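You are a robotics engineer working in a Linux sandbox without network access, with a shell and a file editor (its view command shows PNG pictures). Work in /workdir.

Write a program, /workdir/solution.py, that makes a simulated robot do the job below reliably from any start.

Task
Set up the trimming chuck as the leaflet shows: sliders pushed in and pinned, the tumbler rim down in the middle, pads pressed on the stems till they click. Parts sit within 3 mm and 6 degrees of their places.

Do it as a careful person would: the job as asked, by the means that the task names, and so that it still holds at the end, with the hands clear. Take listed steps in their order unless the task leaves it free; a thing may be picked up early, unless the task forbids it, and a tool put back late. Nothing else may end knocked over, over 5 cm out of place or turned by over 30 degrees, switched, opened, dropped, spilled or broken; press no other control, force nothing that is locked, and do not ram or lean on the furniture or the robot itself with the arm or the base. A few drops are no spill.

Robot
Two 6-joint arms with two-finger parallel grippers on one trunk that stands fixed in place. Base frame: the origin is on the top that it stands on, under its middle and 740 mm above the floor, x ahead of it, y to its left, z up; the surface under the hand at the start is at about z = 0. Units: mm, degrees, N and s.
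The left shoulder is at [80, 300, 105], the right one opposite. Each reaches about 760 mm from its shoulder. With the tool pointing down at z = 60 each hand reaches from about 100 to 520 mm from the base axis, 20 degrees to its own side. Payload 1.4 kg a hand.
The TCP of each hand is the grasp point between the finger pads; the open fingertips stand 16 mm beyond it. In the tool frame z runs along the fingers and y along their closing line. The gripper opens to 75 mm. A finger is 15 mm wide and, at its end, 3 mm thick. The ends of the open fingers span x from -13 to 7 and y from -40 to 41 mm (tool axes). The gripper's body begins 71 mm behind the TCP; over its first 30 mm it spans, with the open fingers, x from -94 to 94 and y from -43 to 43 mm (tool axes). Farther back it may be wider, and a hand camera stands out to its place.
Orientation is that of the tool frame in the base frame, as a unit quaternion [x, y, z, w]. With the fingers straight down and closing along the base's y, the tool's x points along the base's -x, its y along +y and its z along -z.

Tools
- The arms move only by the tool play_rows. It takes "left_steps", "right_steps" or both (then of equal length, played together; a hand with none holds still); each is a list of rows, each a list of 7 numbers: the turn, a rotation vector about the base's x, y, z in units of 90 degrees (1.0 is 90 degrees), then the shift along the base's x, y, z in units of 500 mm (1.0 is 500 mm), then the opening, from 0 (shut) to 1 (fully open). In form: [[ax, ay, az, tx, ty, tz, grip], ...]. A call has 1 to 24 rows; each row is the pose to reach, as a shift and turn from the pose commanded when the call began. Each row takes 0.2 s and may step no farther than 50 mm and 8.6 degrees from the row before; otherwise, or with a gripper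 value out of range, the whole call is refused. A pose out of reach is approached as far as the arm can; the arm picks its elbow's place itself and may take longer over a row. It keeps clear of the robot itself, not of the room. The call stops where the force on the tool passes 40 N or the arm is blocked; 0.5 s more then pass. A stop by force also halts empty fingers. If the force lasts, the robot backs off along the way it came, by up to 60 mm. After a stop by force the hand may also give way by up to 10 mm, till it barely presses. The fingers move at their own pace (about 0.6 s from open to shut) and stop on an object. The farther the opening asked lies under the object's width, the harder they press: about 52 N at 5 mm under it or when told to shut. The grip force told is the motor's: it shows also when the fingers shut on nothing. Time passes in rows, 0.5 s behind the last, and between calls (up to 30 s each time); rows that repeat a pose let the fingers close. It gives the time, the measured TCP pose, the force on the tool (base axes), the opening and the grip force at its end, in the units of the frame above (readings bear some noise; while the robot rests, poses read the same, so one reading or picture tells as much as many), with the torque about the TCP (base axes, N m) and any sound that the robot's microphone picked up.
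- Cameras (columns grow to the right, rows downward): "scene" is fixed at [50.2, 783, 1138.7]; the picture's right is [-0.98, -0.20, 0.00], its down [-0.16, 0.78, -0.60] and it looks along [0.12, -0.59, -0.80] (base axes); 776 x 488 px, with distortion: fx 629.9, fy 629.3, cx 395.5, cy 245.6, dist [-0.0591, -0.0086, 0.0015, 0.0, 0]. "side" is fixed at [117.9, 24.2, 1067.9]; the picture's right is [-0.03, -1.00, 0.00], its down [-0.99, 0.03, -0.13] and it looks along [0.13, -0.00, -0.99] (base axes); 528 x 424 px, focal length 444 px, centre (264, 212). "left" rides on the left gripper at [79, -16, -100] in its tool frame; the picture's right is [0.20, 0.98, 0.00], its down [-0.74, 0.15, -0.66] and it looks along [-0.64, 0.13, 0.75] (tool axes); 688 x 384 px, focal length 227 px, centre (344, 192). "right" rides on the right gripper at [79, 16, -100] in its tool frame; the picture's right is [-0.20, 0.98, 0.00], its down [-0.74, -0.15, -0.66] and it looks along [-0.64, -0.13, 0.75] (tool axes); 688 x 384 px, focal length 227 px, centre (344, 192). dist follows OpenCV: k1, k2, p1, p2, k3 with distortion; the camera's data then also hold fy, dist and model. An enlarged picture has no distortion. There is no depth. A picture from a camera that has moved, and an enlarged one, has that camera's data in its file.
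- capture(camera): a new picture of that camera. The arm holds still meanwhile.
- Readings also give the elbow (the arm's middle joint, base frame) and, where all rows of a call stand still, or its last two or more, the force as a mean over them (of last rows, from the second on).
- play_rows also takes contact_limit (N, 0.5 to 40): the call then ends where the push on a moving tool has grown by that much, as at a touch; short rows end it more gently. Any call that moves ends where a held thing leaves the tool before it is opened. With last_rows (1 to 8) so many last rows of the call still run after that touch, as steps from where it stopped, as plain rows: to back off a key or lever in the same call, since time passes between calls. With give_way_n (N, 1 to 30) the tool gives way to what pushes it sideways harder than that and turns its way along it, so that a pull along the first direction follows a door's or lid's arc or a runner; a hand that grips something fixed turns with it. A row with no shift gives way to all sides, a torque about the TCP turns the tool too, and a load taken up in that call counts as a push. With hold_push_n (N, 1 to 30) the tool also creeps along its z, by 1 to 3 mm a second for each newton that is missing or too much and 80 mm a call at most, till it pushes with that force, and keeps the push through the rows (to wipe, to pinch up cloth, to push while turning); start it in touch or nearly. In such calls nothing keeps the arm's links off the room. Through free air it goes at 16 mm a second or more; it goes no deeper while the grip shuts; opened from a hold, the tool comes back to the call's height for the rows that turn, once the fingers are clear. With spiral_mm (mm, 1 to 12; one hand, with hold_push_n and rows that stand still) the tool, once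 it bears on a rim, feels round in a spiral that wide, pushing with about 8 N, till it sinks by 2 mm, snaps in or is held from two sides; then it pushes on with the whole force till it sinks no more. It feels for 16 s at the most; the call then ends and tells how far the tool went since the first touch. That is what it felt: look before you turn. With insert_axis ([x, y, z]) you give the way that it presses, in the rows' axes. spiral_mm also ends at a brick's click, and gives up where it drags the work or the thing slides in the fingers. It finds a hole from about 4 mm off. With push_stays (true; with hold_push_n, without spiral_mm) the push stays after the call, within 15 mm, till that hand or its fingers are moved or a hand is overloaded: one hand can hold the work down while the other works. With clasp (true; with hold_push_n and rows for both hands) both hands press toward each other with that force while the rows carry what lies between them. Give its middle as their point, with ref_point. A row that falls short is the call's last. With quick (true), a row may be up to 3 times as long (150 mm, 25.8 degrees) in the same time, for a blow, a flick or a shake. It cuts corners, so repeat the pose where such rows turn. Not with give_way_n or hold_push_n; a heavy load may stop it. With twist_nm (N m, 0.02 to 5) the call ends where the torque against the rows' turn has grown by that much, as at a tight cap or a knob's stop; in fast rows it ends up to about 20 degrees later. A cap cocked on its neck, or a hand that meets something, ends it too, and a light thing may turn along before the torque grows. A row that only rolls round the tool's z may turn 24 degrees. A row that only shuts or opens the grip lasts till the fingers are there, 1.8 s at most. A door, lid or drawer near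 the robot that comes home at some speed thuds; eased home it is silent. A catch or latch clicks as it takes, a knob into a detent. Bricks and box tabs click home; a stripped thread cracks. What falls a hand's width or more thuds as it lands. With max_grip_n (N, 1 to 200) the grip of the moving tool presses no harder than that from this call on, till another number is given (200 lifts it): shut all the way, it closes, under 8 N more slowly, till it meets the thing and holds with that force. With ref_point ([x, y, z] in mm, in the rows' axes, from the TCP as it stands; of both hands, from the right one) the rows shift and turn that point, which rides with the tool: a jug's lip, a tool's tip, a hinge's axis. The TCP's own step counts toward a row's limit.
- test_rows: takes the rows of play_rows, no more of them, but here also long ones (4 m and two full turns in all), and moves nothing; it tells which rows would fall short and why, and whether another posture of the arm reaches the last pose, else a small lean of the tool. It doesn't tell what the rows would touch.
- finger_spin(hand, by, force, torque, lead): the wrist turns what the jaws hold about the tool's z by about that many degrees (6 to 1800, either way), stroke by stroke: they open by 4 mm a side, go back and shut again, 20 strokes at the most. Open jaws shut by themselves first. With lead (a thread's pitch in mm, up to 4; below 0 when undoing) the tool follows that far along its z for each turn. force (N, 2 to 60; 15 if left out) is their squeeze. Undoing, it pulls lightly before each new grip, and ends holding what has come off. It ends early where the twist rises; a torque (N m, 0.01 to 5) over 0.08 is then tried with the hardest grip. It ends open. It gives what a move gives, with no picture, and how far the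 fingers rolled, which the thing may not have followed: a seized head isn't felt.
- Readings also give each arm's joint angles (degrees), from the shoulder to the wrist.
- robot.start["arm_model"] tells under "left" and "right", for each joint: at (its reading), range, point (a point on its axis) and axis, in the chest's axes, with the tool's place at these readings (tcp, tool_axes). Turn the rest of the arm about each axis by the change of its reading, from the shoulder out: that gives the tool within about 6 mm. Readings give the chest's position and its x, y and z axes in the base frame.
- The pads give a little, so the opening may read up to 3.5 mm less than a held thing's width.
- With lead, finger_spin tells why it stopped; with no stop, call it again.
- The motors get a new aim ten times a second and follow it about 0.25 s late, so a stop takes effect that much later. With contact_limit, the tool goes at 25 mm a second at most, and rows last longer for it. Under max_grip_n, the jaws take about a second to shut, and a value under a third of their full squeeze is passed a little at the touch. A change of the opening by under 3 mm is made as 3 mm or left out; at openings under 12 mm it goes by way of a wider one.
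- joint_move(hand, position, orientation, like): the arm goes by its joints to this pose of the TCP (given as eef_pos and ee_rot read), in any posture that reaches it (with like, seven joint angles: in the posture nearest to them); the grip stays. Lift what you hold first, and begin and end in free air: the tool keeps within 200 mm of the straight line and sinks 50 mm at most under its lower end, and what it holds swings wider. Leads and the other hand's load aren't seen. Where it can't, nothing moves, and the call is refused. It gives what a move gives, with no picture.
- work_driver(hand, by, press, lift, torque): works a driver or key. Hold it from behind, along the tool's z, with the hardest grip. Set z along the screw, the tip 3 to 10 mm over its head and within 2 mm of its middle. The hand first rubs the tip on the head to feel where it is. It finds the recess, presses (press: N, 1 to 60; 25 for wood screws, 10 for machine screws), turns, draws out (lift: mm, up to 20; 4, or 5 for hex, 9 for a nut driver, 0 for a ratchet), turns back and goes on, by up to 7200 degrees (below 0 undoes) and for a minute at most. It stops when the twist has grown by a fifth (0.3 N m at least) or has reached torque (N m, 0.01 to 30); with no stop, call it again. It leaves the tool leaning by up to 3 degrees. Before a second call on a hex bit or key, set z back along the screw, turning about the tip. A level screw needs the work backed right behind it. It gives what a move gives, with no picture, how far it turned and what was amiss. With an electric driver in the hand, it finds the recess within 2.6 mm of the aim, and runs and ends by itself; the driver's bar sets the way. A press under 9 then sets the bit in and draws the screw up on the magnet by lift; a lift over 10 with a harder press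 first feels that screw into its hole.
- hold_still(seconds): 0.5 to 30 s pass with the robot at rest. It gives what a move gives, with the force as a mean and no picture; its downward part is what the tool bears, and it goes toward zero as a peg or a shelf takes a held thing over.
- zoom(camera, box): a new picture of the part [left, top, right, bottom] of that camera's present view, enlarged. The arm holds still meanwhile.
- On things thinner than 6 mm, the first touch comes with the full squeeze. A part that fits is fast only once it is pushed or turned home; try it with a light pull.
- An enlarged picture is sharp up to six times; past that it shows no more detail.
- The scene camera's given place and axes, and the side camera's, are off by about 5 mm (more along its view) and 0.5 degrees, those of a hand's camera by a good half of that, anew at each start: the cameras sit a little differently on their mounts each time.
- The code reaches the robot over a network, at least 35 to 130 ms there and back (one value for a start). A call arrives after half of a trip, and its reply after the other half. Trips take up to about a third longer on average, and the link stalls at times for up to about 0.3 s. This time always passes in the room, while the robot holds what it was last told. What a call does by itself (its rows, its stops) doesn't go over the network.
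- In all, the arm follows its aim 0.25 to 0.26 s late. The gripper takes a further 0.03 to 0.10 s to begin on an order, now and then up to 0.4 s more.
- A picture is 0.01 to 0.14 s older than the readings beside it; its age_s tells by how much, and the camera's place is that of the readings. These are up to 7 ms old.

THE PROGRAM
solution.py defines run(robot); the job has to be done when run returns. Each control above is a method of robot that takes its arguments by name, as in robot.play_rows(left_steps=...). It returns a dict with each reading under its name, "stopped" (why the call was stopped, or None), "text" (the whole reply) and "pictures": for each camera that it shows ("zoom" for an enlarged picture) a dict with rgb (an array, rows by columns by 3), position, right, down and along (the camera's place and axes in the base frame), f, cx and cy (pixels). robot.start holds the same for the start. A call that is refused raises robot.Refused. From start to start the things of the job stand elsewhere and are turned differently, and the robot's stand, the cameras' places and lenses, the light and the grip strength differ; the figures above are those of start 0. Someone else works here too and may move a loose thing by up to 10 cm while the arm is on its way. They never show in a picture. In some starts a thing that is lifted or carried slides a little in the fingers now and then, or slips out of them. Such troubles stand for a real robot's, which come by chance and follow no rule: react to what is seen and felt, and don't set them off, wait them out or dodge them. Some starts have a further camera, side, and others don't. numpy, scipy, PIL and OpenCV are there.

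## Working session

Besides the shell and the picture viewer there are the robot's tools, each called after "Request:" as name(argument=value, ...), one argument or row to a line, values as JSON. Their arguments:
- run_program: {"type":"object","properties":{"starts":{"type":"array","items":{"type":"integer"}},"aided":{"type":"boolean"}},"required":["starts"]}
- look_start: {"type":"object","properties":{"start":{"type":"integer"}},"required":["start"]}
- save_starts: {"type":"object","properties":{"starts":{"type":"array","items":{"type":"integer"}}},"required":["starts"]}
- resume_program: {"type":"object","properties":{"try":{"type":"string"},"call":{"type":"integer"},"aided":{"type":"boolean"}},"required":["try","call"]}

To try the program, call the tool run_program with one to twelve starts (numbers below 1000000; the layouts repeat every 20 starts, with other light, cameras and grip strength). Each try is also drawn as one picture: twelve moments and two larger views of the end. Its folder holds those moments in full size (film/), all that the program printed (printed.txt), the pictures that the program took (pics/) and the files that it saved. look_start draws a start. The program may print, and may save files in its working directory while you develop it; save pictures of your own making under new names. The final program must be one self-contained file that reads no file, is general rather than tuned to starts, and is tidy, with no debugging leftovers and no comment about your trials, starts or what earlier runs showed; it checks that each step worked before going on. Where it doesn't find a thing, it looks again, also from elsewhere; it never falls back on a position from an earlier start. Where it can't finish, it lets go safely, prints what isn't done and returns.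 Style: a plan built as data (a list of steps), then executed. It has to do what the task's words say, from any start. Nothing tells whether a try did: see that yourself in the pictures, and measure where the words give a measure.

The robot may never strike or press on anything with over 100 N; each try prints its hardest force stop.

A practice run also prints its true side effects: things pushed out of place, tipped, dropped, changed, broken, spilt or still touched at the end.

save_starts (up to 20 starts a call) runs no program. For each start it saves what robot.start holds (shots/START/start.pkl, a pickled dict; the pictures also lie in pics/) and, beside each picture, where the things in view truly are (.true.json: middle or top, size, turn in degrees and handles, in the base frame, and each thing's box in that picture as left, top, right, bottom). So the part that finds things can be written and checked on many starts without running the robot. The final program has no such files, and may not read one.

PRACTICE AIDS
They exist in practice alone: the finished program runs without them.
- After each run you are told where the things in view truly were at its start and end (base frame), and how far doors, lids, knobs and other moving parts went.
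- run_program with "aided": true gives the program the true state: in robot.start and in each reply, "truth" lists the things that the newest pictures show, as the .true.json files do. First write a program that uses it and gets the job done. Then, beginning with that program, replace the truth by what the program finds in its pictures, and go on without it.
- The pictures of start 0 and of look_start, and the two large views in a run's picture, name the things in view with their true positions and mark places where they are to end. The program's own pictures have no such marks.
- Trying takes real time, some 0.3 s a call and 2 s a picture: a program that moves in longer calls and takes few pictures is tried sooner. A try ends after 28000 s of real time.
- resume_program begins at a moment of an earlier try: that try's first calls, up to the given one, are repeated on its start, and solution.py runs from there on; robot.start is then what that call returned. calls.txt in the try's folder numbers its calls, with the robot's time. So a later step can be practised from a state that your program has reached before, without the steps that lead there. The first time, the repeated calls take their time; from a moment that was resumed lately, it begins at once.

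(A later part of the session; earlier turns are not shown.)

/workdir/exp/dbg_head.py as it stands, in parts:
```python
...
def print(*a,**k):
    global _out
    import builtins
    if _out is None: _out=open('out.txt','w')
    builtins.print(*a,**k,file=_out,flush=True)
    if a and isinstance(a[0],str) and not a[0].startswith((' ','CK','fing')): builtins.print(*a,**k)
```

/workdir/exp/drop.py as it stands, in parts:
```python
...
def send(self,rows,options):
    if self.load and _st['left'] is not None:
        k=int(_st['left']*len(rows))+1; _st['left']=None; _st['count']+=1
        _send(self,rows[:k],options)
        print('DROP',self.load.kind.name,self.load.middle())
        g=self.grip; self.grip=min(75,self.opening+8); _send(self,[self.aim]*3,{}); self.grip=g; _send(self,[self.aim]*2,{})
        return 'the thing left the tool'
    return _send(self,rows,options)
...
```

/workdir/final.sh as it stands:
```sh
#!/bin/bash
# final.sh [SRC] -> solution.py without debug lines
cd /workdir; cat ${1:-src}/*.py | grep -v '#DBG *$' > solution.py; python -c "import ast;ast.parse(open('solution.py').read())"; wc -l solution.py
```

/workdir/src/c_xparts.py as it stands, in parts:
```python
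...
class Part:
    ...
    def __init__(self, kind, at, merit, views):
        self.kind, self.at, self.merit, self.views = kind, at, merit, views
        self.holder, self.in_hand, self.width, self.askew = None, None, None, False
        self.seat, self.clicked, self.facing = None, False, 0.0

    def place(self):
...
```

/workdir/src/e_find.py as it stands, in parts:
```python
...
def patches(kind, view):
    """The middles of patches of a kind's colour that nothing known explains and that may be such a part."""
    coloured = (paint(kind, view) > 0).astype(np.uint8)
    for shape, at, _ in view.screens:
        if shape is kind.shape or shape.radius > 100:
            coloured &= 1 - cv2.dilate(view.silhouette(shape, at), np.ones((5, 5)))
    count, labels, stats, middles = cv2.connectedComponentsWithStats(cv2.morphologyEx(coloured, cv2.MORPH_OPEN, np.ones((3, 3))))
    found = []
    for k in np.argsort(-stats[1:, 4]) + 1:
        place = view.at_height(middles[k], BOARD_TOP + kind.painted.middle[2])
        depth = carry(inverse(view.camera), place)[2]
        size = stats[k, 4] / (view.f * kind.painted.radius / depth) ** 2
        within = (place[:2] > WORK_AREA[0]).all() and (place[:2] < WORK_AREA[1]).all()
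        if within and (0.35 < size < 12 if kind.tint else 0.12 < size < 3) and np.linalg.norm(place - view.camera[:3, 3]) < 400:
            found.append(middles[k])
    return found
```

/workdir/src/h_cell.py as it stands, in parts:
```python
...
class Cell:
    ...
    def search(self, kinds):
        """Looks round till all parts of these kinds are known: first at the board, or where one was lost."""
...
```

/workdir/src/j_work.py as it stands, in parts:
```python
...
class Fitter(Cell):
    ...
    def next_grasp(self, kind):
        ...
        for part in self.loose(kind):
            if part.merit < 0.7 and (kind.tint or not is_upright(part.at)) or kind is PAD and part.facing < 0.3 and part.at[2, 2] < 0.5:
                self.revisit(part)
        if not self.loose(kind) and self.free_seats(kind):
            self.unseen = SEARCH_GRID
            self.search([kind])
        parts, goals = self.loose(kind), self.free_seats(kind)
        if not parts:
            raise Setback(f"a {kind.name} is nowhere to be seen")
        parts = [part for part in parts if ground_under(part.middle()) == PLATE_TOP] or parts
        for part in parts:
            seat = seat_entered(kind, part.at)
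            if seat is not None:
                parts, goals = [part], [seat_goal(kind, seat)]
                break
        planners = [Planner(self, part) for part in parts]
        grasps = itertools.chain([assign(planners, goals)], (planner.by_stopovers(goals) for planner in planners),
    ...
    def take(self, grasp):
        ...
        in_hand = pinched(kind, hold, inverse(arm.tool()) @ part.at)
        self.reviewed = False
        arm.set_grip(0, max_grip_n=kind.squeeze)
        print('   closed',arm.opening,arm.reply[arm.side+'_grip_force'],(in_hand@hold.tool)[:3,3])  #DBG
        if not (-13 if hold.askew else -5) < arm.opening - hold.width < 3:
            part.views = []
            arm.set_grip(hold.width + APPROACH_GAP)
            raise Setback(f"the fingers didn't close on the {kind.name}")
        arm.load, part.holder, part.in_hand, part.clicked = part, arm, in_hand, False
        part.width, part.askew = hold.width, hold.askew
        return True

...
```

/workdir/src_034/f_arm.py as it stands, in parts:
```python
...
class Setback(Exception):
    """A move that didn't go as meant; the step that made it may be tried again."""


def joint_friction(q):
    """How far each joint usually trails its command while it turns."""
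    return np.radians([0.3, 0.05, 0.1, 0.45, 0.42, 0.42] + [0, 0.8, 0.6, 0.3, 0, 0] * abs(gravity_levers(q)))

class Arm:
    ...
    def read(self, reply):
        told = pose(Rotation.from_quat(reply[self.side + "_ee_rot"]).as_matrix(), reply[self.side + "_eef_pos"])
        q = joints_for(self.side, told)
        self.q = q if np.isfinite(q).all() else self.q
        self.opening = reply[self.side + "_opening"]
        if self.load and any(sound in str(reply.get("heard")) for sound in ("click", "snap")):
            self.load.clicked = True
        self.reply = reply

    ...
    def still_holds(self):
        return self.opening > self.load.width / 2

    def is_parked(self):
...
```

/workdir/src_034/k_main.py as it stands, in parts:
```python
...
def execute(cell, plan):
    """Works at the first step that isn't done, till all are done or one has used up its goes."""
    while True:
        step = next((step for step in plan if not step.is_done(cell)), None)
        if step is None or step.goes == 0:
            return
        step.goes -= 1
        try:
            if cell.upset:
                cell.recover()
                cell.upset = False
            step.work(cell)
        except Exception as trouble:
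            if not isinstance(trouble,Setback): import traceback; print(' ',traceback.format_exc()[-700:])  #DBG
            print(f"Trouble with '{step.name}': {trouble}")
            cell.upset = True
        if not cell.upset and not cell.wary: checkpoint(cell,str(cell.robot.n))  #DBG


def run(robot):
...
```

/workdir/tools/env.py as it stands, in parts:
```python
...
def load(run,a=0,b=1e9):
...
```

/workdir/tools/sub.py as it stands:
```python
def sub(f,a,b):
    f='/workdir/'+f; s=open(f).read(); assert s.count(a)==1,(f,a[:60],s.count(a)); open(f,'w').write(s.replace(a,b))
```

```bash
cd /workdir && cat exp/dbg_head.py; ls runs/031_start101; for f in runs/02[789]_*/out.txt runs/03[01]_*/out.txt; do echo $f $(grep -c Trouble $f) $(grep -c "gone" $f) $(grep -c " take " $f) "max slide:" $(grep "   regard" $f | python -c "
import sys,re
m=0
for l in sys.stdin:
    a=re.search(r'\[([^\]]*)\]',l).group(1).split(); m=max(m,max(abs(float(x)) for x in a))
print(m)") $(tail -1 $f); done
```

```text
import pickle,time,sys,os
np.set_printoptions(precision=2,suppress=True,linewidth=200)
class Log:
    last=None
    def flush(s):
        if s.last is None: return
        l=dict(s.last); s.last=None
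        l['views']=[dict(jpg=cv2.imencode('.jpg',v.rgb,[cv2.IMWRITE_JPEG_QUALITY,97,cv2.IMWRITE_JPEG_SAMPLING_FACTOR,cv2.IMWRITE_JPEG_SAMPLING_FACTOR_444])[1],f=v.f,cx=v.cx,cy=v.cy,camera=v.camera,cast=v.cast) for v in l['views']]
        l['fit']=vars(l['fit']); l['reply']={k:v for k,v in l['reply'].items() if k!='pictures'}
        with open('log.pkl','ab') as f: pickle.dump(l,f)
    def append(s,l): s.flush(); s.last=l; s.count=getattr(s,'count',0)+1
    def __getitem__(s,i): return s.last
LOG=Log()
CALLS=[]
class Spy:
    def __init__(s,r): s.r=r; s.start=r.start; s.Refused=r.Refused; s.n=0
    def __getattr__(s,name):
        f=getattr(s.r,name)
        def g(**k):
            s.n+=1
            r=f(**k); CALLS.append((s.n,name,{a:b for a,b in k.items() if 'steps' not in a},{a:b for a,b in r.items() if a!='pictures'})); return r
        return g
def dump_log():
    LOG.flush(); pickle.dump(CALLS,open('calls.pkl','wb'))
class Pk(pickle.Pickler):
    def persistent_id(s,o):
        if isinstance(o,Spy): return 'robot'
        if isinstance(o,Kind): return 'K'+o.name
        if isinstance(o,Shape):
            for k in KINDS:
                if o is k.shape: return 'S'+k.name
        if isinstance(o,dict) and ('smooth' in o or 'shades' in o): return 'layers'
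        if isinstance(o,dict) and 'time_s' in o: return 'reply'
    def reducer_override(s,o):
        if type(o).__module__=='<run_path>' and not isinstance(o,type): return (dict,(),) if False else NotImplemented
        return NotImplemented
def checkpoint(cell,name):
    import types; m=types.ModuleType('<run_path>'); m.__dict__.update(globals()); sys.modules[Cell.__module__]=m
def restore(robot):
    f='/workdir/resume.txt'
    if robot.start['time_s']<1: return None
    import types; m=types.ModuleType('<run_path>'); m.__dict__.update(globals()); sys.modules[Cell.__module__]=m
    class Up(pickle.Unpickler):
        def persistent_load(s,p):
            if p=='robot': return robot
            if p=='layers': return {}
            if p=='reply': return robot.start
            k=[k for k in KINDS if k.name==p[1:]][0]; return k if p[0]=='K' else k.shape
    path,n=open(f).read().split(); robot.n=int(n)
    c=Up(open('/workdir/'+path,'rb')).load()
    if not hasattr(c,'pressed'): c.pressed={(p.kind,p.seat) for p in c.parts if p.seat is not None}
    return c
_out=None
def print(*a,**k):
    global _out
    import builtins
    if _out is None: _out=open('out.txt','w')
    builtins.print(*a,**k,file=_out,flush=True)
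    if a and isinstance(a[0],str) and not a[0].startswith((' ','CK','fing')): builtins.print(*a,**k)
calls.pkl
calls.txt
ck_131.pkl
ck_158.pkl
ck_185.pkl
ck_212.pkl
ck_240.pkl
ck_266.pkl
ck_294.pkl
ck_325.pkl
ck_35.pkl
ck_353.pkl
ck_382.pkl
ck_415.pkl
ck_421.pkl
ck_422.pkl
ck_67.pkl
ck_96.pkl
film
film.png
log.pkl
out.txt
pics
printed.txt
solution.py
runs/027_start51/out.txt 0 0 14 max slide: 3.25 cpu 63.861125745
runs/027_start56/out.txt 1 0 16 max slide: 1.81 cpu 89.483622931
runs/027_start63/out.txt 0 0 16 max slide: 2.03 cpu 77.747753636
runs/028_start66/out.txt 2 1 15 max slide: 2.26 cpu 80.856423894
runs/028_start67/out.txt 2 1 16 max slide: 1.14 cpu 77.196155479
runs/028_start68/out.txt 0 0 13 max slide: 1.64 cpu 58.053694984
runs/028_start77/out.txt 1 0 14 max slide: 1.7 cpu 72.04198114
runs/028_start79/out.txt 0 0 14 max slide: 1.62 cpu 52.935830406
runs/029_start41/out.txt 0 1 13 max slide: 11.45 cpu 57.542295196
runs/029_start44/out.txt 0 0 14 max slide: 1.7 cpu 63.268833975
runs/029_start50/out.txt 0 0 13 max slide: 1.52 cpu 67.076664582
runs/029_start52/out.txt 0 0 14 max slide: 1.9 cpu 75.299945656
runs/029_start53/out.txt 0 0 13 max slide: 2.42 cpu 58.795338471
runs/030_start54/out.txt 0 0 14 max slide: 4.89 cpu 66.979178468
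runs/030_start55/out.txt 0 0 13 max slide: 3.96 cpu 54.799487336
runs/030_start58/out.txt 0 1 14 max slide: 1.51 cpu 82.409014634
runs/030_start60/out.txt 0 1 13 max slide: 1.67 cpu 63.31817638
runs/030_start62/out.txt 0 1 13 max slide: 1.27 cpu 58.185403935
runs/031_start101/out.txt 0 0 13 max slide: 2.97 cpu 55.442842427
runs/031_start102/out.txt 0 1 14 max slide: 6.44 cpu 58.523846852
runs/031_start103/out.txt 0 0 14 max slide: 3.4 cpu 76.619139399
runs/031_start104/out.txt 0 0 14 max slide: 1.33 cpu 67.044298129
runs/031_start105/out.txt 0 0 14 max slide: 1.33 cpu 75.31277131
runs/031_start106/out.txt 2 0 15 max slide: 1.37 cpu 79.257485758
```

```bash
cd /workdir && cp -r src src_037 && python - <<'EOF'
exec(open('/workdir/tools/sub.py').read())
sub('src/f_arm.py','''    """A move that didn't go as meant; the step that made it may be tried again."""
''','''    """A move that didn't go as meant; the step that made it may be tried again."""


class Impasse(Setback):
    """A setback that a new try is unlikely to get past."""
''')
sub('src/f_arm.py','''        return self.opening > self.load.width / 2
''','''        return not self.load.slipped and self.opening > self.load.width / 2
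''')
sub('src/f_arm.py','''        if self.load and any(sound in str(reply.get("heard")) for sound in ("click", "snap")):
            self.load.clicked = True
''','''        if self.load:
            self.load.clicked |= any(sound in str(reply.get("heard")) for sound in ("click", "snap"))
            self.load.slipped |= "left the tool" in str(reply.get("stopped"))
''')
sub('src/c_xparts.py','''        self.seat, self.clicked, self.facing = None, False, 0.0
''','''        self.seat, self.clicked, self.slipped, self.facing = None, False, False, 0.0
''')
sub('src/j_work.py','''        arm.load, part.holder, part.in_hand, part.clicked = part, arm, in_hand, False
        part.width, part.askew = hold.width, hold.askew
''','''        arm.load, part.holder, part.in_hand = part, arm, in_hand
        part.width, part.askew, part.clicked, part.slipped = hold.width, hold.askew, False, False
''')
sub('src/j_work.py','''raise Setback(f"a {kind.name} is nowhere to be seen")''','''raise Impasse(f"a {kind.name} is nowhere to be seen")''')
sub('src/k_main.py','''            cell.upset = True
        if not cell''','''            cell.upset = True
            if isinstance(trouble, Impasse):
                step.goes = min(step.goes, 1)
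        if not cell''')
sub('exp/drop.py',"return 'the thing left the tool'","self.load.slipped=True; return 'the thing left the tool'")
EOF
./final.sh; python -m pyflakes solution.py 2>&1 | head; python - <<'EOF'
import ast,re,collections
s=open('/workdir/solution.py').read(); t=ast.parse(s)
words=collections.Counter(re.findall(r'[A-Za-z_]\w*',s))
for n in ast.walk(t):
    if isinstance(n,(ast.FunctionDef,ast.ClassDef)) and words[n.name]<2: print('unused def',n.name)
    if isinstance(n,ast.Name) and isinstance(n.ctx,ast.Store) and words[n.id]<2: print('unused name',n.id,n.lineno)
    if isinstance(n,ast.Attribute) and isinstance(n.ctx,ast.Store):
        loads=[m for m in ast.walk(t) if isinstance(m,ast.Attribute) and m.attr==n.attr and isinstance(m.ctx,ast.Load)]
        if not loads: print('attr never read',n.attr,n.lineno)
print(max(len(l) for l in s.split('\n')), sum(len(l)>130 for l in s.split('\n')))
EOF
```

```text
2334 solution.py
python3.13: No module named pyflakes
unused def run
unused name labels 1092
136 3
```

```bash
cd /workdir && cat src/a_geo.py src/b_fit.py
```

```text
import copy
import functools
import itertools
import math

import cv2
import numpy as np
from scipy.spatial import ConvexHull
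from scipy.spatial.transform import Rotation

X, Y, Z = np.eye(3)
HERE = np.eye(4)


# ---------------------------------------------------------------- poses

def unit(v):
    v = np.asarray(v, float)
    return v / max(np.linalg.norm(v), 1e-12)


def turn(vector):
    """Rotation matrix of a rotation vector in radians."""
    return cv2.Rodrigues(np.asarray(vector, float))[0]


def about(axis, degrees):
    return turn(unit(axis) * math.radians(degrees))


def turn_vector(matrix):
    return Rotation.from_matrix(matrix[:3, :3]).as_rotvec()


def pose(rotation=None, place=(0, 0, 0)):
    out = np.eye(4)
    if rotation is not None:
        out[:3, :3] = rotation
    out[:3, 3] = place
    return out


def inverse(p):
    return pose(p[:3, :3].T, -p[:3, :3].T @ p[:3, 3])


def carry(p, points):
    return np.asarray(points, float) @ p[:3, :3].T + p[:3, 3]


def shifted(p, by):
    return pose(p[:3, :3], p[:3, 3] + by)


def apart(a, b):
    """Distance (mm) and angle (degrees) between two poses."""
    cosine = (np.trace(a[:3, :3].T @ b[:3, :3]) - 1) / 2
    return np.linalg.norm(a[:3, 3] - b[:3, 3]), math.degrees(math.acos(np.clip(cosine, -1, 1)))


def between(a, b, share):
    rotation = turn(share * turn_vector(b[:3, :3] @ a[:3, :3].T)) @ a[:3, :3]
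    return pose(rotation, a[:3, 3] + share * (b[:3, 3] - a[:3, 3]))


def angle(a, b):
    return math.degrees(math.acos(np.clip(unit(a) @ unit(b), -1, 1)))


def onto(a, b):
    """The least rotation that takes direction a to direction b."""
    axis = np.cross(unit(a), unit(b))
    if np.linalg.norm(axis) < 1e-9:
        axis = np.cross(a, X if abs(unit(a)[0]) < 0.9 else Y)
    return about(axis, angle(a, b))


# ---------------------------------------------------------------- arm kinematics
# Joints in radians: yaw, shoulder, elbow, wrist pitch, wrist swing, roll.

ARM_FOOT = {"left": np.array([60.0, 300.0, 105.0]), "right": np.array([60.0, -300.0, 105.0])}
SHOULDER_OUT, UPPER_ARM, FOREARM, WRIST_DROP = 20.0, 264.0, np.array([245.0, 0.0, 60.0]), 74.0
WRIST_TO_TCP = np.array([44.0, 0.0, 166.3])
TOOL_DOWN = np.diag([-1.0, 1.0, -1.0])
JOINT_RANGE = {"left": np.radians([[-173, 148], [-88, 118], [-88, 85], [-178, -2], [-88, 88], [-118, 118]]),
               "right": np.radians([[-148, 173], [-88, 118], [-88, 85], [-178, -2], [-88, 88], [-118, 118]])}


def links(side, q):
    """Points on the six joints' axes, these axes, and the tool's pose."""
    r1 = turn(Z * q[0])
    r2 = r1 @ turn(Y * q[1])
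    r3 = r2 @ turn(Y * q[2])
    r4 = r3 @ turn(Y * q[3])
    r5 = r4 @ turn(X * q[4])
    tool = r5 @ turn(Z * q[5]) @ TOOL_DOWN
    shoulder = ARM_FOOT[side] + r1[:, 0] * SHOULDER_OUT
    elbow = shoulder + r2[:, 2] * UPPER_ARM
    knuckle = elbow + r3 @ FOREARM
    wrist = knuckle - r4[:, 2] * WRIST_DROP
    points = np.array([ARM_FOOT[side], shoulder, elbow, knuckle, wrist, wrist])
    axes = np.array([Z, r1[:, 1], r1[:, 1], r1[:, 1], r4[:, 0], r5[:, 2]])
    return points, axes, pose(tool, wrist + tool @ WRIST_TO_TCP)


def tool_at(side, q):
    return links(side, q)[2]


def joints_for(side, p):
    """The elbow-up joint angles of a tool pose, or of each in a list; not a number beyond the arm's length."""
    wx, wy, wz = (p[..., :3, 3] - p[..., :3, :3] @ WRIST_TO_TCP - ARM_FOOT[side]).T
    yaw = np.arctan2(wy, wx)
    x, y, z = (p[..., :3, :3] @ TOOL_DOWN).T.swapaxes(0, 1)
    ahead, across = x * np.cos(yaw) + y * np.sin(yaw), y * np.cos(yaw) - x * np.sin(yaw)
    swing = np.arcsin(np.clip(-across[2], -1, 1))
    pitch, roll = np.arctan2(ahead[2], z[2]), np.arctan2(across[0], across[1])
    out = np.hypot(wx, wy) - SHOULDER_OUT + WRIST_DROP * np.sin(pitch)
    up = wz + WRIST_DROP * np.cos(pitch)
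    span, fore = np.hypot(out, up), math.hypot(FOREARM[0], FOREARM[2])
    span = np.where((span > 40) & (span < UPPER_ARM + fore), span, np.nan)
    shoulder = np.arctan2(out, up) - np.arccos((span ** 2 + UPPER_ARM ** 2 - fore ** 2) / (2 * span * UPPER_ARM))
    fore_lean = np.arctan2(out - UPPER_ARM * np.sin(shoulder), up - UPPER_ARM * np.cos(shoulder))
    elbow = fore_lean - math.atan2(FOREARM[0], FOREARM[2]) - shoulder
    return np.array([yaw, shoulder, elbow, pitch - shoulder - elbow, swing, roll]).T


def slack(side, q):
    """Degrees by which the joint nearest to its end stays inside its range."""
    low, high = JOINT_RANGE[side].T
    return np.fmax(np.degrees(np.minimum(q - low, high - q).min(-1)), -99)


def hand_pose(place, heading, lean=0.0):
    """A tool pose with the camera behind the heading and the fingers leaning ahead by lean."""
    return pose(about(Z, heading) @ about(Y, -lean) @ TOOL_DOWN, place)


# ---------------------------------------------------------------- shapes

class Block:
    """A convex solid, given by its corners."""

    def __init__(self, corners):
        self.corners = np.asarray(corners, float)
        planes = ConvexHull(self.corners).equations
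        self.planes = planes[np.unique(planes.round(5), axis=0, return_index=True)[1]]
        self.middle = (self.corners.min(0) + self.corners.max(0)) / 2
        self.radius = np.linalg.norm(self.corners - self.middle, axis=1).max()

    def gap(self, points):
        """A lower bound of each point's distance; below zero inside."""
        return (points @ self.planes[:, :3].T + self.planes[:, 3]).max(-1)

    def hides(self, points, eye, grown=0.0):
        """Which points the block covers, seen from the eye."""
        rays = eye - points
        share = np.clip(((self.middle - points) * rays).sum(1) / (rays * rays).sum(1), 0, 1)
        near = np.linalg.norm(points + rays * share[:, None] - self.middle, axis=1) < self.radius + 2 * abs(grown)
        out = np.zeros(len(points), bool)
        if near.any():
            height = points[near] @ self.planes[:, :3].T + self.planes[:, 3] - grown
            rate = rays[near] @ self.planes[:, :3].T
            cross = -height / np.where(np.abs(rate) < 1e-9, 1e-9, rate)
            enter = np.where(rate <= -1e-9, cross, 0).max(1)
            leave = np.where(rate > -1e-9, cross, 1).min(1)
            out[near] = np.maximum(enter, 0) < np.minimum(leave, 1)
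        return out


def box(x, y, z):
    return np.array(list(itertools.product(x, y, z)), float)


def circle(radius, z, count=24, phase=0.0):
    a = np.radians(phase) + np.arange(count) * 2 * np.pi / count
    return np.c_[radius * np.cos(a), radius * np.sin(a), np.full(count, float(z))]


def loop(corners):
    return list(zip(corners, np.roll(corners, -1, 0)))


def box_edges(corners):
    return [(corners[i], corners[i | bit]) for i in range(8) for bit in (1, 2, 4) if not i & bit]


def skin(corners, spacing):
    """Points all over the convex solid with these corners."""
    points = []
    for face in corners[ConvexHull(corners).simplices]:
        count = int(np.linalg.norm(face - np.roll(face, 1, 0), axis=1).max() / spacing) + 1
        points += [np.array([i, j, count - i - j]) @ face / count for i in range(count + 1) for j in range(count + 1 - i)]
    points = np.vstack([corners, points])
    first = np.unique(np.floor(points / spacing), axis=0, return_index=True)[1]
    return points[np.union1d(first, np.arange(len(corners)))]


class Shape:
    """Convex blocks with the edges, drawn lines and round walls that a camera sees of them."""

    def __init__(self, blocks, edges=(), lines=(), walls=(), spacing=1.5):
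        self.blocks = [Block(corners) for corners in blocks]
        self.walls = walls
        self.spacing = spacing
        points, tangents, drawn = [np.zeros((0, 3))], [np.zeros((0, 3))], []
        for is_line, group in enumerate((edges, lines)):
            for a, b in group:
                a, b = np.asarray(a, float), np.asarray(b, float)
                count = max(1, int(np.linalg.norm(b - a) / spacing))
                points.append(a + np.outer((np.arange(count) + 0.5) / count, b - a))
                tangents.append(np.tile(unit(b - a), (count, 1)))
                drawn += [is_line] * count
        self.points, self.tangents = np.vstack(points), np.vstack(tangents)
        self.drawn = np.array(drawn, bool)
        self.corners = np.vstack([block.corners for block in self.blocks])
        self.ends = np.cumsum([len(block.corners) for block in self.blocks])
        self.middle = (self.corners.min(0) + self.corners.max(0)) / 2
        self.radius = np.linalg.norm(self.corners - self.middle, axis=1).max()

    def gap(self, points):
        return np.min([block.gap(points) for block in self.blocks], 0)

    def hides(self, points, eye, grown=0.0):
        out = np.zeros(len(points), bool)
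        for block in self.blocks:
            out |= block.hides(points, eye, grown)
        return out

    def outline(self, eye):
        """Points on all edges and on the limbs of the round walls, their tangents, and which are drawn lines."""
        points, tangents = [self.points], [self.tangents]
        out, bearing = max(math.hypot(eye[0], eye[1]), 1e-6), math.atan2(eye[1], eye[0])
        for r0, z0, r1, z1 in self.walls:
            cosine = (r0 + (r1 - r0) * (eye[2] - z0) / (z1 - z0)) / out
            if abs(cosine) < 0.98:
                count = max(2, int(abs(z1 - z0) / self.spacing * 1.5))
                for a in (bearing - math.acos(cosine), bearing + math.acos(cosine)):
                    low = np.array([r0 * math.cos(a), r0 * math.sin(a), z0])
                    high = np.array([r1 * math.cos(a), r1 * math.sin(a), z1])
                    points.append(low + np.outer((np.arange(count) + 0.5) / count, high - low))
                    tangents.append(np.tile(unit(high - low), (count, 1)))
        points = np.vstack(points)
        return points, np.vstack(tangents), np.r_[self.drawn, np.zeros(len(points) - len(self.drawn), bool)]


def turned_shape(sections, rims, spacing=1.0):
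    """A body of revolution: each section is a convex profile of (radius, z), each rim a visible circle."""
    blocks = [np.vstack([circle(r, z) for r, z in section]) for section in sections]
    edges = [edge for r, z in rims for edge in loop(circle(r, z, 48))]
    walls = [(*a, *b) for section in sections for a, b in zip(section, section[1:]) if b[1] - a[1] > 3]
    return Shape(blocks, edges, walls=walls, spacing=spacing)


# ---------------------------------------------------------------- pictures

class View:
    """A picture without distortion, its camera's pose, and the placed shapes that may stand in front."""

    def __init__(self, picture):
        self.f, self.cx, self.cy = picture["f"], picture["cx"] - 0.5, picture["cy"] - 0.5
        self.rgb = np.ascontiguousarray(picture["rgb"])
        if picture.get("dist") is not None:
            lens = np.array([[self.f, 0, self.cx], [0, picture.get("fy", self.f), self.cy], [0, 0, 1]])
            plain = np.array([[self.f, 0, self.cx], [0, self.f, self.cy], [0, 0, 1]])
            self.rgb = cv2.undistort(self.rgb, lens, np.asarray(picture["dist"], float), None, plain)
        u, _, vt = np.linalg.svd(np.array([picture["right"], picture["down"], picture["along"]]).T)
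        self.camera = pose(u @ vt, picture["position"])
        self.height, self.width = self.rgb.shape[:2]
        self.screens, self.hand, self.valid = [], None, True
        self.cast = np.zeros(2)
        self.layers = {}

    def behind(self, *screens):
        """The same picture with other things in front."""
        view = copy.copy(self)
        view.screens = list(screens)
        return view

    def around(self, point, radius, size):
        """A small square view, as if the camera were turned to a point and showed so many mm round it."""
        small = copy.copy(self)
        sight = point - self.camera[:3, 3]
        small.camera = pose(onto(self.camera[:3, 2], sight) @ self.camera[:3, :3], self.camera[:3, 3])
        small.f, small.cx, small.cy = size / 2 * np.linalg.norm(sight) / radius, (size - 1) / 2, (size - 1) / 2
        small.width, small.height, small.layers = size, size, {}
        pixels = self.project(small.camera[:3, 3] + small.rays(small.pixels()))
        small.rgb, small.valid = sample(self.smooth() if self.f > 1.5 * small.f else self.rgb, pixels), self.inside(pixels, 0)
        return small

    def pixels(self):
        return np.dstack(np.meshgrid(np.arange(self.width), np.arange(self.height)))

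    def smooth(self):
        if "smooth" not in self.layers:
            self.layers["smooth"] = cv2.GaussianBlur(self.rgb.astype(np.float32), (0, 0), 0.7)
        return self.layers["smooth"]

    def project(self, points):
        local = carry(inverse(self.camera), points)
        depth = np.maximum(local[..., 2:], 1e-3)
        return local[..., :2] / depth * self.f + (self.cx, self.cy)

    def rays(self, pixels):
        flat = (np.asarray(pixels, float) - (self.cx, self.cy)) / self.f
        return np.concatenate([flat, np.ones_like(flat[..., :1])], -1) @ self.camera[:3, :3].T

    def at_height(self, pixels, z):
        rays = self.rays(pixels)
        return self.camera[:3, 3] + rays * ((z - self.camera[2, 3]) / np.minimum(rays[..., 2:], -1e-3))

    def inside(self, pixels, border=2):
        return ((pixels >= border) & (pixels < (self.width - 1 - border, self.height - 1 - border))).all(-1)

    def shows(self, points, border=2):
        """Which points lie in the picture with nothing known in front of them."""
        seen = self.inside(self.project(points), border)
        for shape, at, grown in self.screens:
            back = inverse(at)
            seen[seen] = ~shape.hides(carry(back, points[seen]), carry(back, self.camera[:3, 3]), grown)
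        return seen

    def silhouette(self, shape, at):
        mask = np.zeros((self.height, self.width), np.uint8)
        pixels = (np.clip(self.project(carry(at, shape.corners)), -4000, 4000) * 4).astype(np.int32)
        for corners in np.split(pixels, shape.ends[:-1]):
            cv2.fillConvexPoly(mask, cv2.convexHull(corners), 1, shift=2)
        return mask


def sample(image, pixels):
    flat = np.ascontiguousarray(pixels.reshape(len(pixels), -1, 2), np.float32)
    values = cv2.remap(image, flat, None, cv2.INTER_LINEAR, borderMode=cv2.BORDER_REPLICATE)
    return values.reshape(pixels.shape[:-1] + image.shape[2:])


# ---------------------------------------------------------------- fitting shapes to edges

def seen_outline(shape, at, view):
    """The part of a shape's outline that a view shows, in the shape's own frame."""
    eye = carry(inverse(at), view.camera[:3, 3])
    points, tangents, drawn = shape.outline(eye)
    seen = view.shows(carry(at, points), 4)
    seen[seen] = ~shape.hides(points[seen], eye, -0.12)
    return points[seen], tangents[seen], drawn[seen]


def find_edges(view, points, tangents, drawn, reach):
    """Looks across each model edge for edges in the picture: gives pixel, normal, and the best offsets and strengths."""
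    pixels = view.project(points)
    along = view.project(points + 0.1 * tangents) - pixels
    along /= np.maximum(np.linalg.norm(along, axis=1, keepdims=True), 1e-9)
    normals = np.c_[-along[:, 1], along[:, 0]]
    steps = np.arange(-int(reach) - 3, int(reach) + 4)
    grid = (pixels[:, None, None] + normals[:, None, None] * steps[None, :, None, None]
            + along[:, None, None] * np.array([-2.0, -1, 0, 1, 2])[None, None, :, None])
    profile = sample(view.smooth(), grid).mean(2)
    light = 60 + profile.mean((1, 2))[:, None]
    step = np.linalg.norm(profile[:, 3:-1] - profile[:, 1:-3], axis=2)
    grey = profile.mean(2)
    line = np.maximum(grey[:, 4:] + grey[:, :-4] - 2 * grey[:, 2:-2], 0)
    response = np.where(drawn[:, None], line, step) * 120 / light
    before, middle, after = response[:, :-2], response[:, 1:-1], response[:, 2:]
    peaks = np.where((middle >= before) & (middle > after), middle, 0)
    offsets = steps[3:-3] + 0.5 * (before - after) / np.minimum(before + after - 2 * middle, -1e-6)
    best = np.argsort(-peaks, axis=1)[:, :3]
    return pixels, normals, np.take_along_axis(offsets, best, 1), np.take_along_axis(peaks, best, 1)


def moved(at, step, pivot):
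    """A pose after a turn step[:3] about the pivot and a shift step[3:]."""
    rotation = turn(step[:3])
    return pose(rotation @ at[:3, :3], pivot + rotation @ (at[:3, 3] - pivot) + step[3:])


def belief(degrees, mm, axes=None):
    """Information matrix of a pose whose turns and shifts along the given axes are known so well."""
    spread = np.r_[np.radians(np.broadcast_to(degrees, 3)), np.broadcast_to(mm, 3)]
    frame = np.kron(np.eye(2), np.eye(3) if axes is None else axes)
    return frame @ np.diag(spread ** -2.0) @ frame.T


class Fit:
    """A fitted pose, the share of its outline that the pictures confirm, and how well they fix it."""

    def __init__(self, at, support=0.0, count=0, information=None):
        self.at, self.support, self.count, self.information = at, support, count, information


def edge_terms(view, points, normals, pivot):
    """Change of each point's pixel along its normal for a turn about the pivot and a shift."""
    local = carry(inverse(view.camera), points)
    pull = np.c_[normals, -(normals * local[:, :2]).sum(1) / local[:, 2]] * (view.f / local[:, 2:])
    pull = pull @ view.camera[:3, :3].T
    return np.c_[np.cross(points - pivot, pull), pull]


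def fit_edges(shape, at, views, prior, reaches, pivot=None, expected=None):
    """Moves a shape till its outline lies on the pictures' edges; reaches are the search widths in pixels."""
    expected = at if expected is None else expected
    anchor = carry(inverse(at), carry(at, shape.middle) if pivot is None else pivot)
    result = Fit(at)
    for reach in reaches:
        found = []
        for view in views:
            points, tangents, drawn = seen_outline(shape, at, view)
            if len(points) >= 5:
                found.append((view, points, *find_edges(view, carry(at, points), tangents @ at[:3, :3].T, drawn, reach)))
        if not found:
            return Fit(at)
        for width in reach * np.array([0.8, 0.6, 0.45, 0.35, 0.35]):
            centre = carry(at, anchor)
            information, pull, confirmed = np.zeros((6, 6)), np.zeros(6), []
            for view, points, pixels, normals, offsets, strengths in found:
                placed = carry(at, points)
                misses = offsets - ((view.project(placed) - pixels) * normals).sum(1)[:, None]
                trust = strengths ** 2 / (strengths ** 2 + 100) / (1 + (misses / width) ** 2) ** 2
                pick = trust.argmax(1)[:, None]
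                miss, weight, strength = (np.take_along_axis(a, pick, 1)[:, 0] for a in (misses, trust, strengths))
                terms = edge_terms(view, placed, normals, centre)
                weight = weight / (1.0 + width ** 2)
                information += (terms * weight[:, None]).T @ terms
                pull += terms.T @ (weight * miss)
                confirmed.append((np.abs(miss) < max(1.0, view.f / 700)) & (strength > 5))
            drift = np.r_[turn_vector(at[:3, :3] @ expected[:3, :3].T), centre - carry(expected, anchor)]
            at = moved(at, np.linalg.solve(information + prior, pull - prior @ drift), centre)
        confirmed = np.concatenate(confirmed)
        result = Fit(at, confirmed.mean(), int(confirmed.sum()), information)
    return result


# ---------------------------------------------------------------- searching pictures

def in_batches(score, poses, points):
    """Scores for many poses of a set of points."""
    poses = np.asarray(poses)
    return np.concatenate([score(points @ batch[:, :3, :3].transpose(0, 2, 1) + batch[:, None, :3, 3])
                           for batch in np.array_split(poses, len(poses) // 500 + 1)])


def shade_match(view, shaded, poses):
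    """How well light and dark in the picture go with those of shaded points at each of the poses."""
    points, shades = shaded
    if "shades" not in view.layers:
        grey = np.log(cv2.GaussianBlur(view.rgb.mean(2, dtype=np.float32), (0, 0), 2) + 20)
        free = 1 - np.max([view.silhouette(shape, at) for shape, at, _ in view.screens], 0)
        view.layers["shades"] = np.dstack([grey, np.pad(free[2:-2, 2:-2], 2)]).astype(np.float32)

    def score(placed):
        grey, free = np.moveaxis(sample(view.layers["shades"], view.project(placed)), -1, 0)
        count = free.sum(1, keepdims=True) + 1e-3
        a, b = (free * (v - (v * free).sum(1, keepdims=True) / count) for v in (grey, shades))
        return (a * b).sum(1) / np.sqrt(((a * a).sum(1) + 0.02 * count[:, 0]) * (b * b).sum(1) + 1) * free.mean(1) ** 0.5

    return in_batches(score, poses, points)


def edge_match(view, shape, poses):
    """How strong the picture's edges are along a shape's edges at each of some poses that differ little."""
    if "slopes" not in view.layers:
        grey = cv2.GaussianBlur(np.log(view.rgb.mean(2, dtype=np.float32) + 20), (0, 0), 2)
        view.layers["slopes"] = np.dstack(np.gradient(grey)[::-1])
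    points, tangents, _ = (items[::3] for items in shape.outline(carry(inverse(poses[0]), view.camera[:3, 3])))
    along = view.project(carry(poses[0], points + 0.1 * tangents)) - view.project(carry(poses[0], points))
    normals = np.c_[-along[:, 1], along[:, 0]] / np.linalg.norm(along, axis=1, keepdims=True)

    def score(placed):
        pixels = view.project(placed)
        strength = abs((sample(view.layers["slopes"], pixels) * normals).sum(-1)) * view.inside(pixels)
        return (strength / (strength + 0.02)).mean(1)

    return in_batches(score, poses, points)


def climb(score, at, pivot, degrees, mm):
    """The best-scoring pose near a first guess, by drawing poses in ever narrower clouds."""
    chance = np.random.default_rng(0)
    spread = np.r_[np.radians(np.broadcast_to(degrees, 3)), np.broadcast_to(mm, 3)]
    mean, cloud = np.zeros(6), np.eye(6)
    for _ in range(8):
        steps = chance.multivariate_normal(mean, cloud, 200)
        scores = score([moved(at, step * spread, pivot) for step in steps]) - 0.002 * (steps ** 2).sum(1)
        best = steps[np.argsort(-scores)[:20]]
        mean, cloud = best.mean(0), 1.4 * np.cov(best.T) + 0.002 * np.eye(6)
    return moved(at, mean * spread, pivot)


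def flat_poses(xs, ys, yaws):
    return [pose(rotation, (x, y, 0)) for rotation in (about(Z, yaw) for yaw in yaws) for x in xs for y in ys]
```

```bash
cd /workdir && cat src/c_shapes.py src/d_cal.py
```

```text
# ---------------------------------------------------------------- the fixture
# Every place below is in the fixture's frame: on the table under the plate's middle, x along a channel.

BOARD_TOP, PLATE_TOP, CHANNEL_FLOOR = 12.0, 28.0, 35.8
CHANNELS = [pose(about(Z, 120 * k)) for k in range(3)]
BOARD_HALF = np.array([139.2, 308.7])


def fixture_shape():
    board = box(BOARD_HALF[0] * np.array([-1, 1]), BOARD_HALF[1] * np.array([-1, 1]), (0, 11.8))
    racks = [box((-33, 103), (252, 278), (12, 27.8)), box((-26, 106), (-191, -159), (12, 25.8))]
    plate = np.vstack([circle(120, 12, 32), circle(120, 27, 32), circle(119, PLATE_TOP, 32)])
    blocks = [board, plate] + racks
    edges = [edge for edge in box_edges(board) if edge[0][2] > 1] + box_edges(racks[0]) + box_edges(racks[1])
    for radius, z in ((120, 27), (119, PLATE_TOP), (31.9, 39.9), (30.4, 39.9)):
        edges += loop(circle(radius, z, 64))
    lane = [box((32, 116.8), (-21, 21), (PLATE_TOP, CHANNEL_FLOOR))]
    lane_edges = [((116.8, -21, PLATE_TOP), (116.8, 21, PLATE_TOP)), ((116.8, -15.4, 35.8), (116.8, 15.4, 35.8))]
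    lane_edges += loop(circle(3.5, CHANNEL_FLOOR, 12) + [74, 0, 0])
    for s in (-1, 1):
        wall = [(15.4 * s, 35.8), (18 * s, 40.4), (21 * s, 40.4), (21 * s, PLATE_TOP)]
        lane += [np.array([(x, y, z) for x in (60, 116.8) for y, z in wall]),
                 box((32, 60), (15.4 * s, 21 * s), (35.8, 40.4)), box((32, 60), (11.8 * s, 21 * s), (40.4, 43.5))]
        lane_edges += [((60 if z > PLATE_TOP else 32, y, z), (116.8, y, z)) for y, z in wall]
        lane_edges += [((116.8, 21 * s, PLATE_TOP), (116.8, 21 * s, 40.4)), ((32, 21 * s, PLATE_TOP), (32, 21 * s, 43.5))]
        lane_edges += loop(np.array([(32, 11.8 * s, 43.5), (60, 11.8 * s, 43.5), (60, 21 * s, 43.5), (32, 21 * s, 43.5)]))
    for channel in CHANNELS:
        blocks += [carry(channel, block) for block in lane]
        edges += [carry(channel, edge) for edge in lane_edges]
    lines = [edge for radius in (50, 70, 90, 110) for edge in loop(circle(radius, 28.1, 28))]
    return Shape(blocks, edges, lines, spacing=2.9)


def plate_shades():
    """Points on and round the plate, and how light each looks."""
    points = np.vstack([circle(r, PLATE_TOP, count, 7) for r, count in
                        ((15, 6), (46, 24), (64, 36), (82, 48), (98, 48), (111, 48), (127, 48), (135, 48))])
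    lanes = [carry(inverse(channel), points) for channel in CHANNELS]
    in_lane = np.any([(lane[:, 0] > 32) & (abs(lane[:, 1]) < 21) for lane in lanes], 0)
    on_board = np.hypot(points[:, 0], points[:, 1]) > 120
    points[:, 2] = np.select([on_board, in_lane], [BOARD_TOP, CHANNEL_FLOOR], PLATE_TOP)
    return points, np.select([on_board, in_lane], [0.2, 0.0], 1.0)


def ground_under(points):
    """The height of the table, the board or the plate."""
    on_board = (abs(points[..., :2]) < BOARD_HALF).all(-1)
    return np.where(np.hypot(points[..., 0], points[..., 1]) < 120, PLATE_TOP, BOARD_TOP * on_board)


FIXTURE = fixture_shape()
PLATE_SHADES = plate_shades()
RING = Shape([box((29.8, 32), (-6.3, 6.3), (PLATE_TOP, 40)) @ about(Z, side).T for side in np.arange(0, 360, 22.5)])
TABLE = Shape([box((-900, 900), (-1200, 1200), (-40, 0))])
CAMERA_POLE = Shape([np.vstack([circle(54, 0, 12), circle(54, 50, 12), circle(38, 110, 12)]),
                     np.vstack([circle(30, 110, 12), circle(30, 500, 12) - 90 * X])])
ARM_BASE = Shape([np.vstack([box((-38, 38), (-102, 102), (0,)), circle(38, 70, 12)])])


# ---------------------------------------------------------------- the leaflet
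# Its origin is the middle of the sheet's foot; the sheet leans back along x.

def on_sheet(across, up):
    return np.stack(np.broadcast_arrays(0.469 * np.asarray(up), 210.0 - across, 0.883 * np.asarray(up) + 1), -1)


DRAWINGS = [(58.5 + 101 * k, 192, 34, 0.5 if k else 0.3) for k in range(4)] + [
    (58.5, 54, 34, 0.6), (159.5, 51, 34, 0.6), (260.5, 68, 34, 0.1), (361.5, 66, 46, 0.0)]


def leaflet_shape():
    sheet = on_sheet(np.array([0, 420, 420, 0]), [0, 0, 297, 297])
    lines = [on_sheet(np.array([8, 412]), up) for up in (8, 138.5, 269)]
    lines += [on_sheet(8 + 101 * k, [8, 269]) for k in range(5)]
    return Shape([np.vstack([sheet, sheet[:2] + [193, 0, 0]])], loop(sheet), lines, spacing=4)


def leaflet_shades():
    """Points on the sheet and on the table before it, and how light each looks."""
    across, up = (a.ravel() for a in np.meshgrid(np.arange(5, 420, 14.0), np.arange(4, 240, 14.0)))
    shades = np.ones(len(up))
    for x, y, height, shade in DRAWINGS:
        shades[np.hypot((across - x) / 46, (up - y) / height) < 1] = shade
    table = np.array(list(itertools.product((-4, -10), np.arange(-205, 210, 10.0), (0,))))
    return np.vstack([on_sheet(across, up), table]), np.r_[shades, np.full(len(table), 0.5)]


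LEAFLET = leaflet_shape()
LEAFLET_SHADES = leaflet_shades()


# ---------------------------------------------------------------- the hand, in its tool frame

FULL_OPENING, FINGERTIP = 75.0, 16.3
FINGER_SECTIONS = [(FINGERTIP, -4.4, 0, 2.7), (-11, -29, 0.8, 7.6), (-40, -58, 2.4, 20), (-54, -95, 3, 28), (-70, -95, 3, 30)]
FINGER = [np.vstack([box((back, 7), (inner, outer), (z,)) for z, back, inner, outer in pair])
          for pair in zip(FINGER_SECTIONS, FINGER_SECTIONS[1:])]
PALM = [box((-95, 8), (-48, 48), (-108, -70)), np.vstack([circle(32, z, 8) - [44, 0, 0] for z in (-108, -150)])]


def on_both_fingers(points, opening):
    points = np.asarray(points, float) + [0, opening / 2, 0]
    return [points, points * [1, -1, 1]]


@functools.lru_cache(None)
def hand_shape(opening):
    return Shape([block for section in FINGER for block in on_both_fingers(section, opening)] + PALM)


def open_fingers():
    """The outline that a hand's camera sees of its fully open fingers."""
    outline = [(7, 22.97, -48), (7, 7.63, -11.1), (7, 2.72, FINGERTIP), (7, 0, FINGERTIP), (-4.4, 0, FINGERTIP),
               (-19, 0.11, 0), (-39.4, 1.62, -22), (-57.9, 3.0, -40)]
    edges = [edge for finger in on_both_fingers(outline, FULL_OPENING) for edge in zip(finger, finger[1:])]
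    return Shape([box((-1, 1), (-1, 1), (200, 201))], edges, spacing=0.75)


OPEN_FINGERS = open_fingers()
FINGER_SKIN = np.vstack([skin(section, 3.5 if k == 0 else 8) for k, section in enumerate(FINGER)])
PALM_SKIN = np.vstack([skin(block, 12) for block in PALM])
CAMERA_SKIN = np.vstack([skin(box((66, 99), (-31, 0), (-124, -90)), 12), np.linspace((-15, 0, -135), (70, -16, -115), 8)])


@functools.lru_cache(None)
def hand_skin(side, opening):
    """Points all over a hand, and the room that each needs round it."""
    camera = CAMERA_SKIN * [1, 1 if side == "left" else -1, 1]
    points = np.vstack(on_both_fingers(FINGER_SKIN, opening) + [PALM_SKIN, camera])
    return points, np.interp(points[:, 2], [-70, -11, FINGERTIP], [7, 2.5, 1])


# ---------------------------------------------------------------- arm calibration

def camera_mount(side):
    s = 1 if side == "left" else -1
    axes = np.array([[0.2029 * s, 0.9792, 0], [-0.7384, 0.153 * s, -0.6568], [-0.6431, 0.1332 * s, 0.7541]]).T
    u, _, vt = np.linalg.svd(axes)
    return pose(u @ vt, [78.6, -16.2 * s, -99.8])


def gravity_levers(q):
    """How hard the hand's weight bears on each joint, as a share of the most it can."""
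    upper, fore, hand = np.cumsum(q[..., 1:4], -1).T
    wrist = -150 * np.sin(hand)
    elbow = wrist + FOREARM[0] * np.cos(fore) + FOREARM[2] * np.sin(fore)
    levers = np.zeros_like(q)
    levers[..., 1:4] = np.array([(elbow + UPPER_ARM * np.sin(upper)) / 400, elbow / 300, wrist / 120]).T
    return levers


class Calibration:
    """Where an arm truly is in the fixture's frame at given joint readings, learnt from its camera's views.

    Unknowns: the six joints' offsets and sags, the tilt and shift of the arm's foot."""

    SPREAD = np.r_[np.radians([4] + [2.5] * 5), np.radians([0.6] * 6), np.radians([0.15, 0.15, 0.01]), 25, 25, 2]
    SCATTER = np.r_[np.radians([0.15] * 3), [0.5] * 3]

    def __init__(self, side):
        self.side = side
        self.mount = camera_mount(side)
        self.restart(np.eye(4))

    def restart(self, base):
        self.first_base = self.base = base
        self.x = np.zeros(len(self.SPREAD))
        self.covariance = np.diag(self.SPREAD ** 2)
        self.sightings = []

    def foot(self):
        return carry(self.base, ARM_FOOT[self.side])

    def links(self, q):
        bent = q + self.x[:6]
        points, axes, tool = links(self.side, bent + self.x[6:12] * gravity_levers(bent))
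        return carry(self.base, points), axes @ self.base[:3, :3].T, self.base @ tool

    def joints(self, tool):
        """The readings at which the tool truly has this pose."""
        q = joints_for(self.side, inverse(self.base) @ tool)
        return q - self.x[:6] - self.x[6:12] * gravity_levers(q)

    def camera(self, q):
        """The camera's pose, and how each unknown turns and shifts it."""
        points, axes, tool = self.links(q)
        camera = tool @ self.mount
        joint = np.r_[axes.T, np.cross(axes, camera[:3, 3] - points).T]
        foot = np.eye(6)
        foot[3:, :3] = np.cross(np.eye(3), camera[:3, 3] - points[0]).T
        return camera, np.c_[joint, joint * gravity_levers(q), foot]

    def doubt(self, q):
        terms = self.camera(q)[1]
        return terms @ self.covariance @ terms.T + np.diag(self.SCATTER ** 2)

    def learn(self, q, camera, information):
        scatter = np.linalg.inv(information + 1e-6 * np.eye(6)) + np.diag(self.SCATTER ** 2)
        self.sightings = [s for s in self.sightings if abs(s[0] - q).max() > 0.05][-59:]
        self.sightings.append((q, camera, np.linalg.inv(scatter)))
        for _ in range(3 if len(self.sightings) < 6 else 1):
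            self.solve()

    def solve(self):
        information = np.diag(self.SPREAD ** -2.0)
        pull = -information @ self.x
        for q, camera, weight in self.sightings:
            guess, terms = self.camera(q)
            miss = np.r_[turn_vector(camera @ inverse(guess)), camera[:3, 3] - guess[:3, 3]]
            if len(self.sightings) > 5:
                weight = weight / (1 + miss @ weight @ miss / 30)
            information += terms.T @ weight @ terms
            pull += terms.T @ weight @ miss
        self.covariance = np.linalg.inv(information)
        self.x = self.x + self.covariance @ pull
        self.base = moved(self.first_base, self.x[12:], carry(self.first_base, ARM_FOOT[self.side]))
```

```bash
cd /workdir && python - <<'EOF'
exec(open('/workdir/tools/sub.py').read())
sub('src/e_find.py','count, labels, stats, middles = cv2','_, _, stats, middles = cv2')
EOF
./final.sh; head -5 solution.py; grep -n "print(\|open(\|LOG\|checkpoint\|restore" solution.py; df -h /workdir | tail -1; free -g | head -2; nproc
```

```text
2334 solution.py
import copy
import functools
import itertools
import math

1193:            print(f"The {self.side} arm goes on from its last command.")
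2195:                print(f"The {arm.load.kind.name} has slipped out of the {arm.side} hand.")
2322:            print(f"Trouble with '{step.name}': {trouble}")
2334:    print("Not done: " + "; ".join(undone) if undone else "The chuck is set up.")
/dev/vda        252G   23G   59G  28% /
               total        used        free      shared  buff/cache   available
Mem:               3           0           3           0           0           3
2
```

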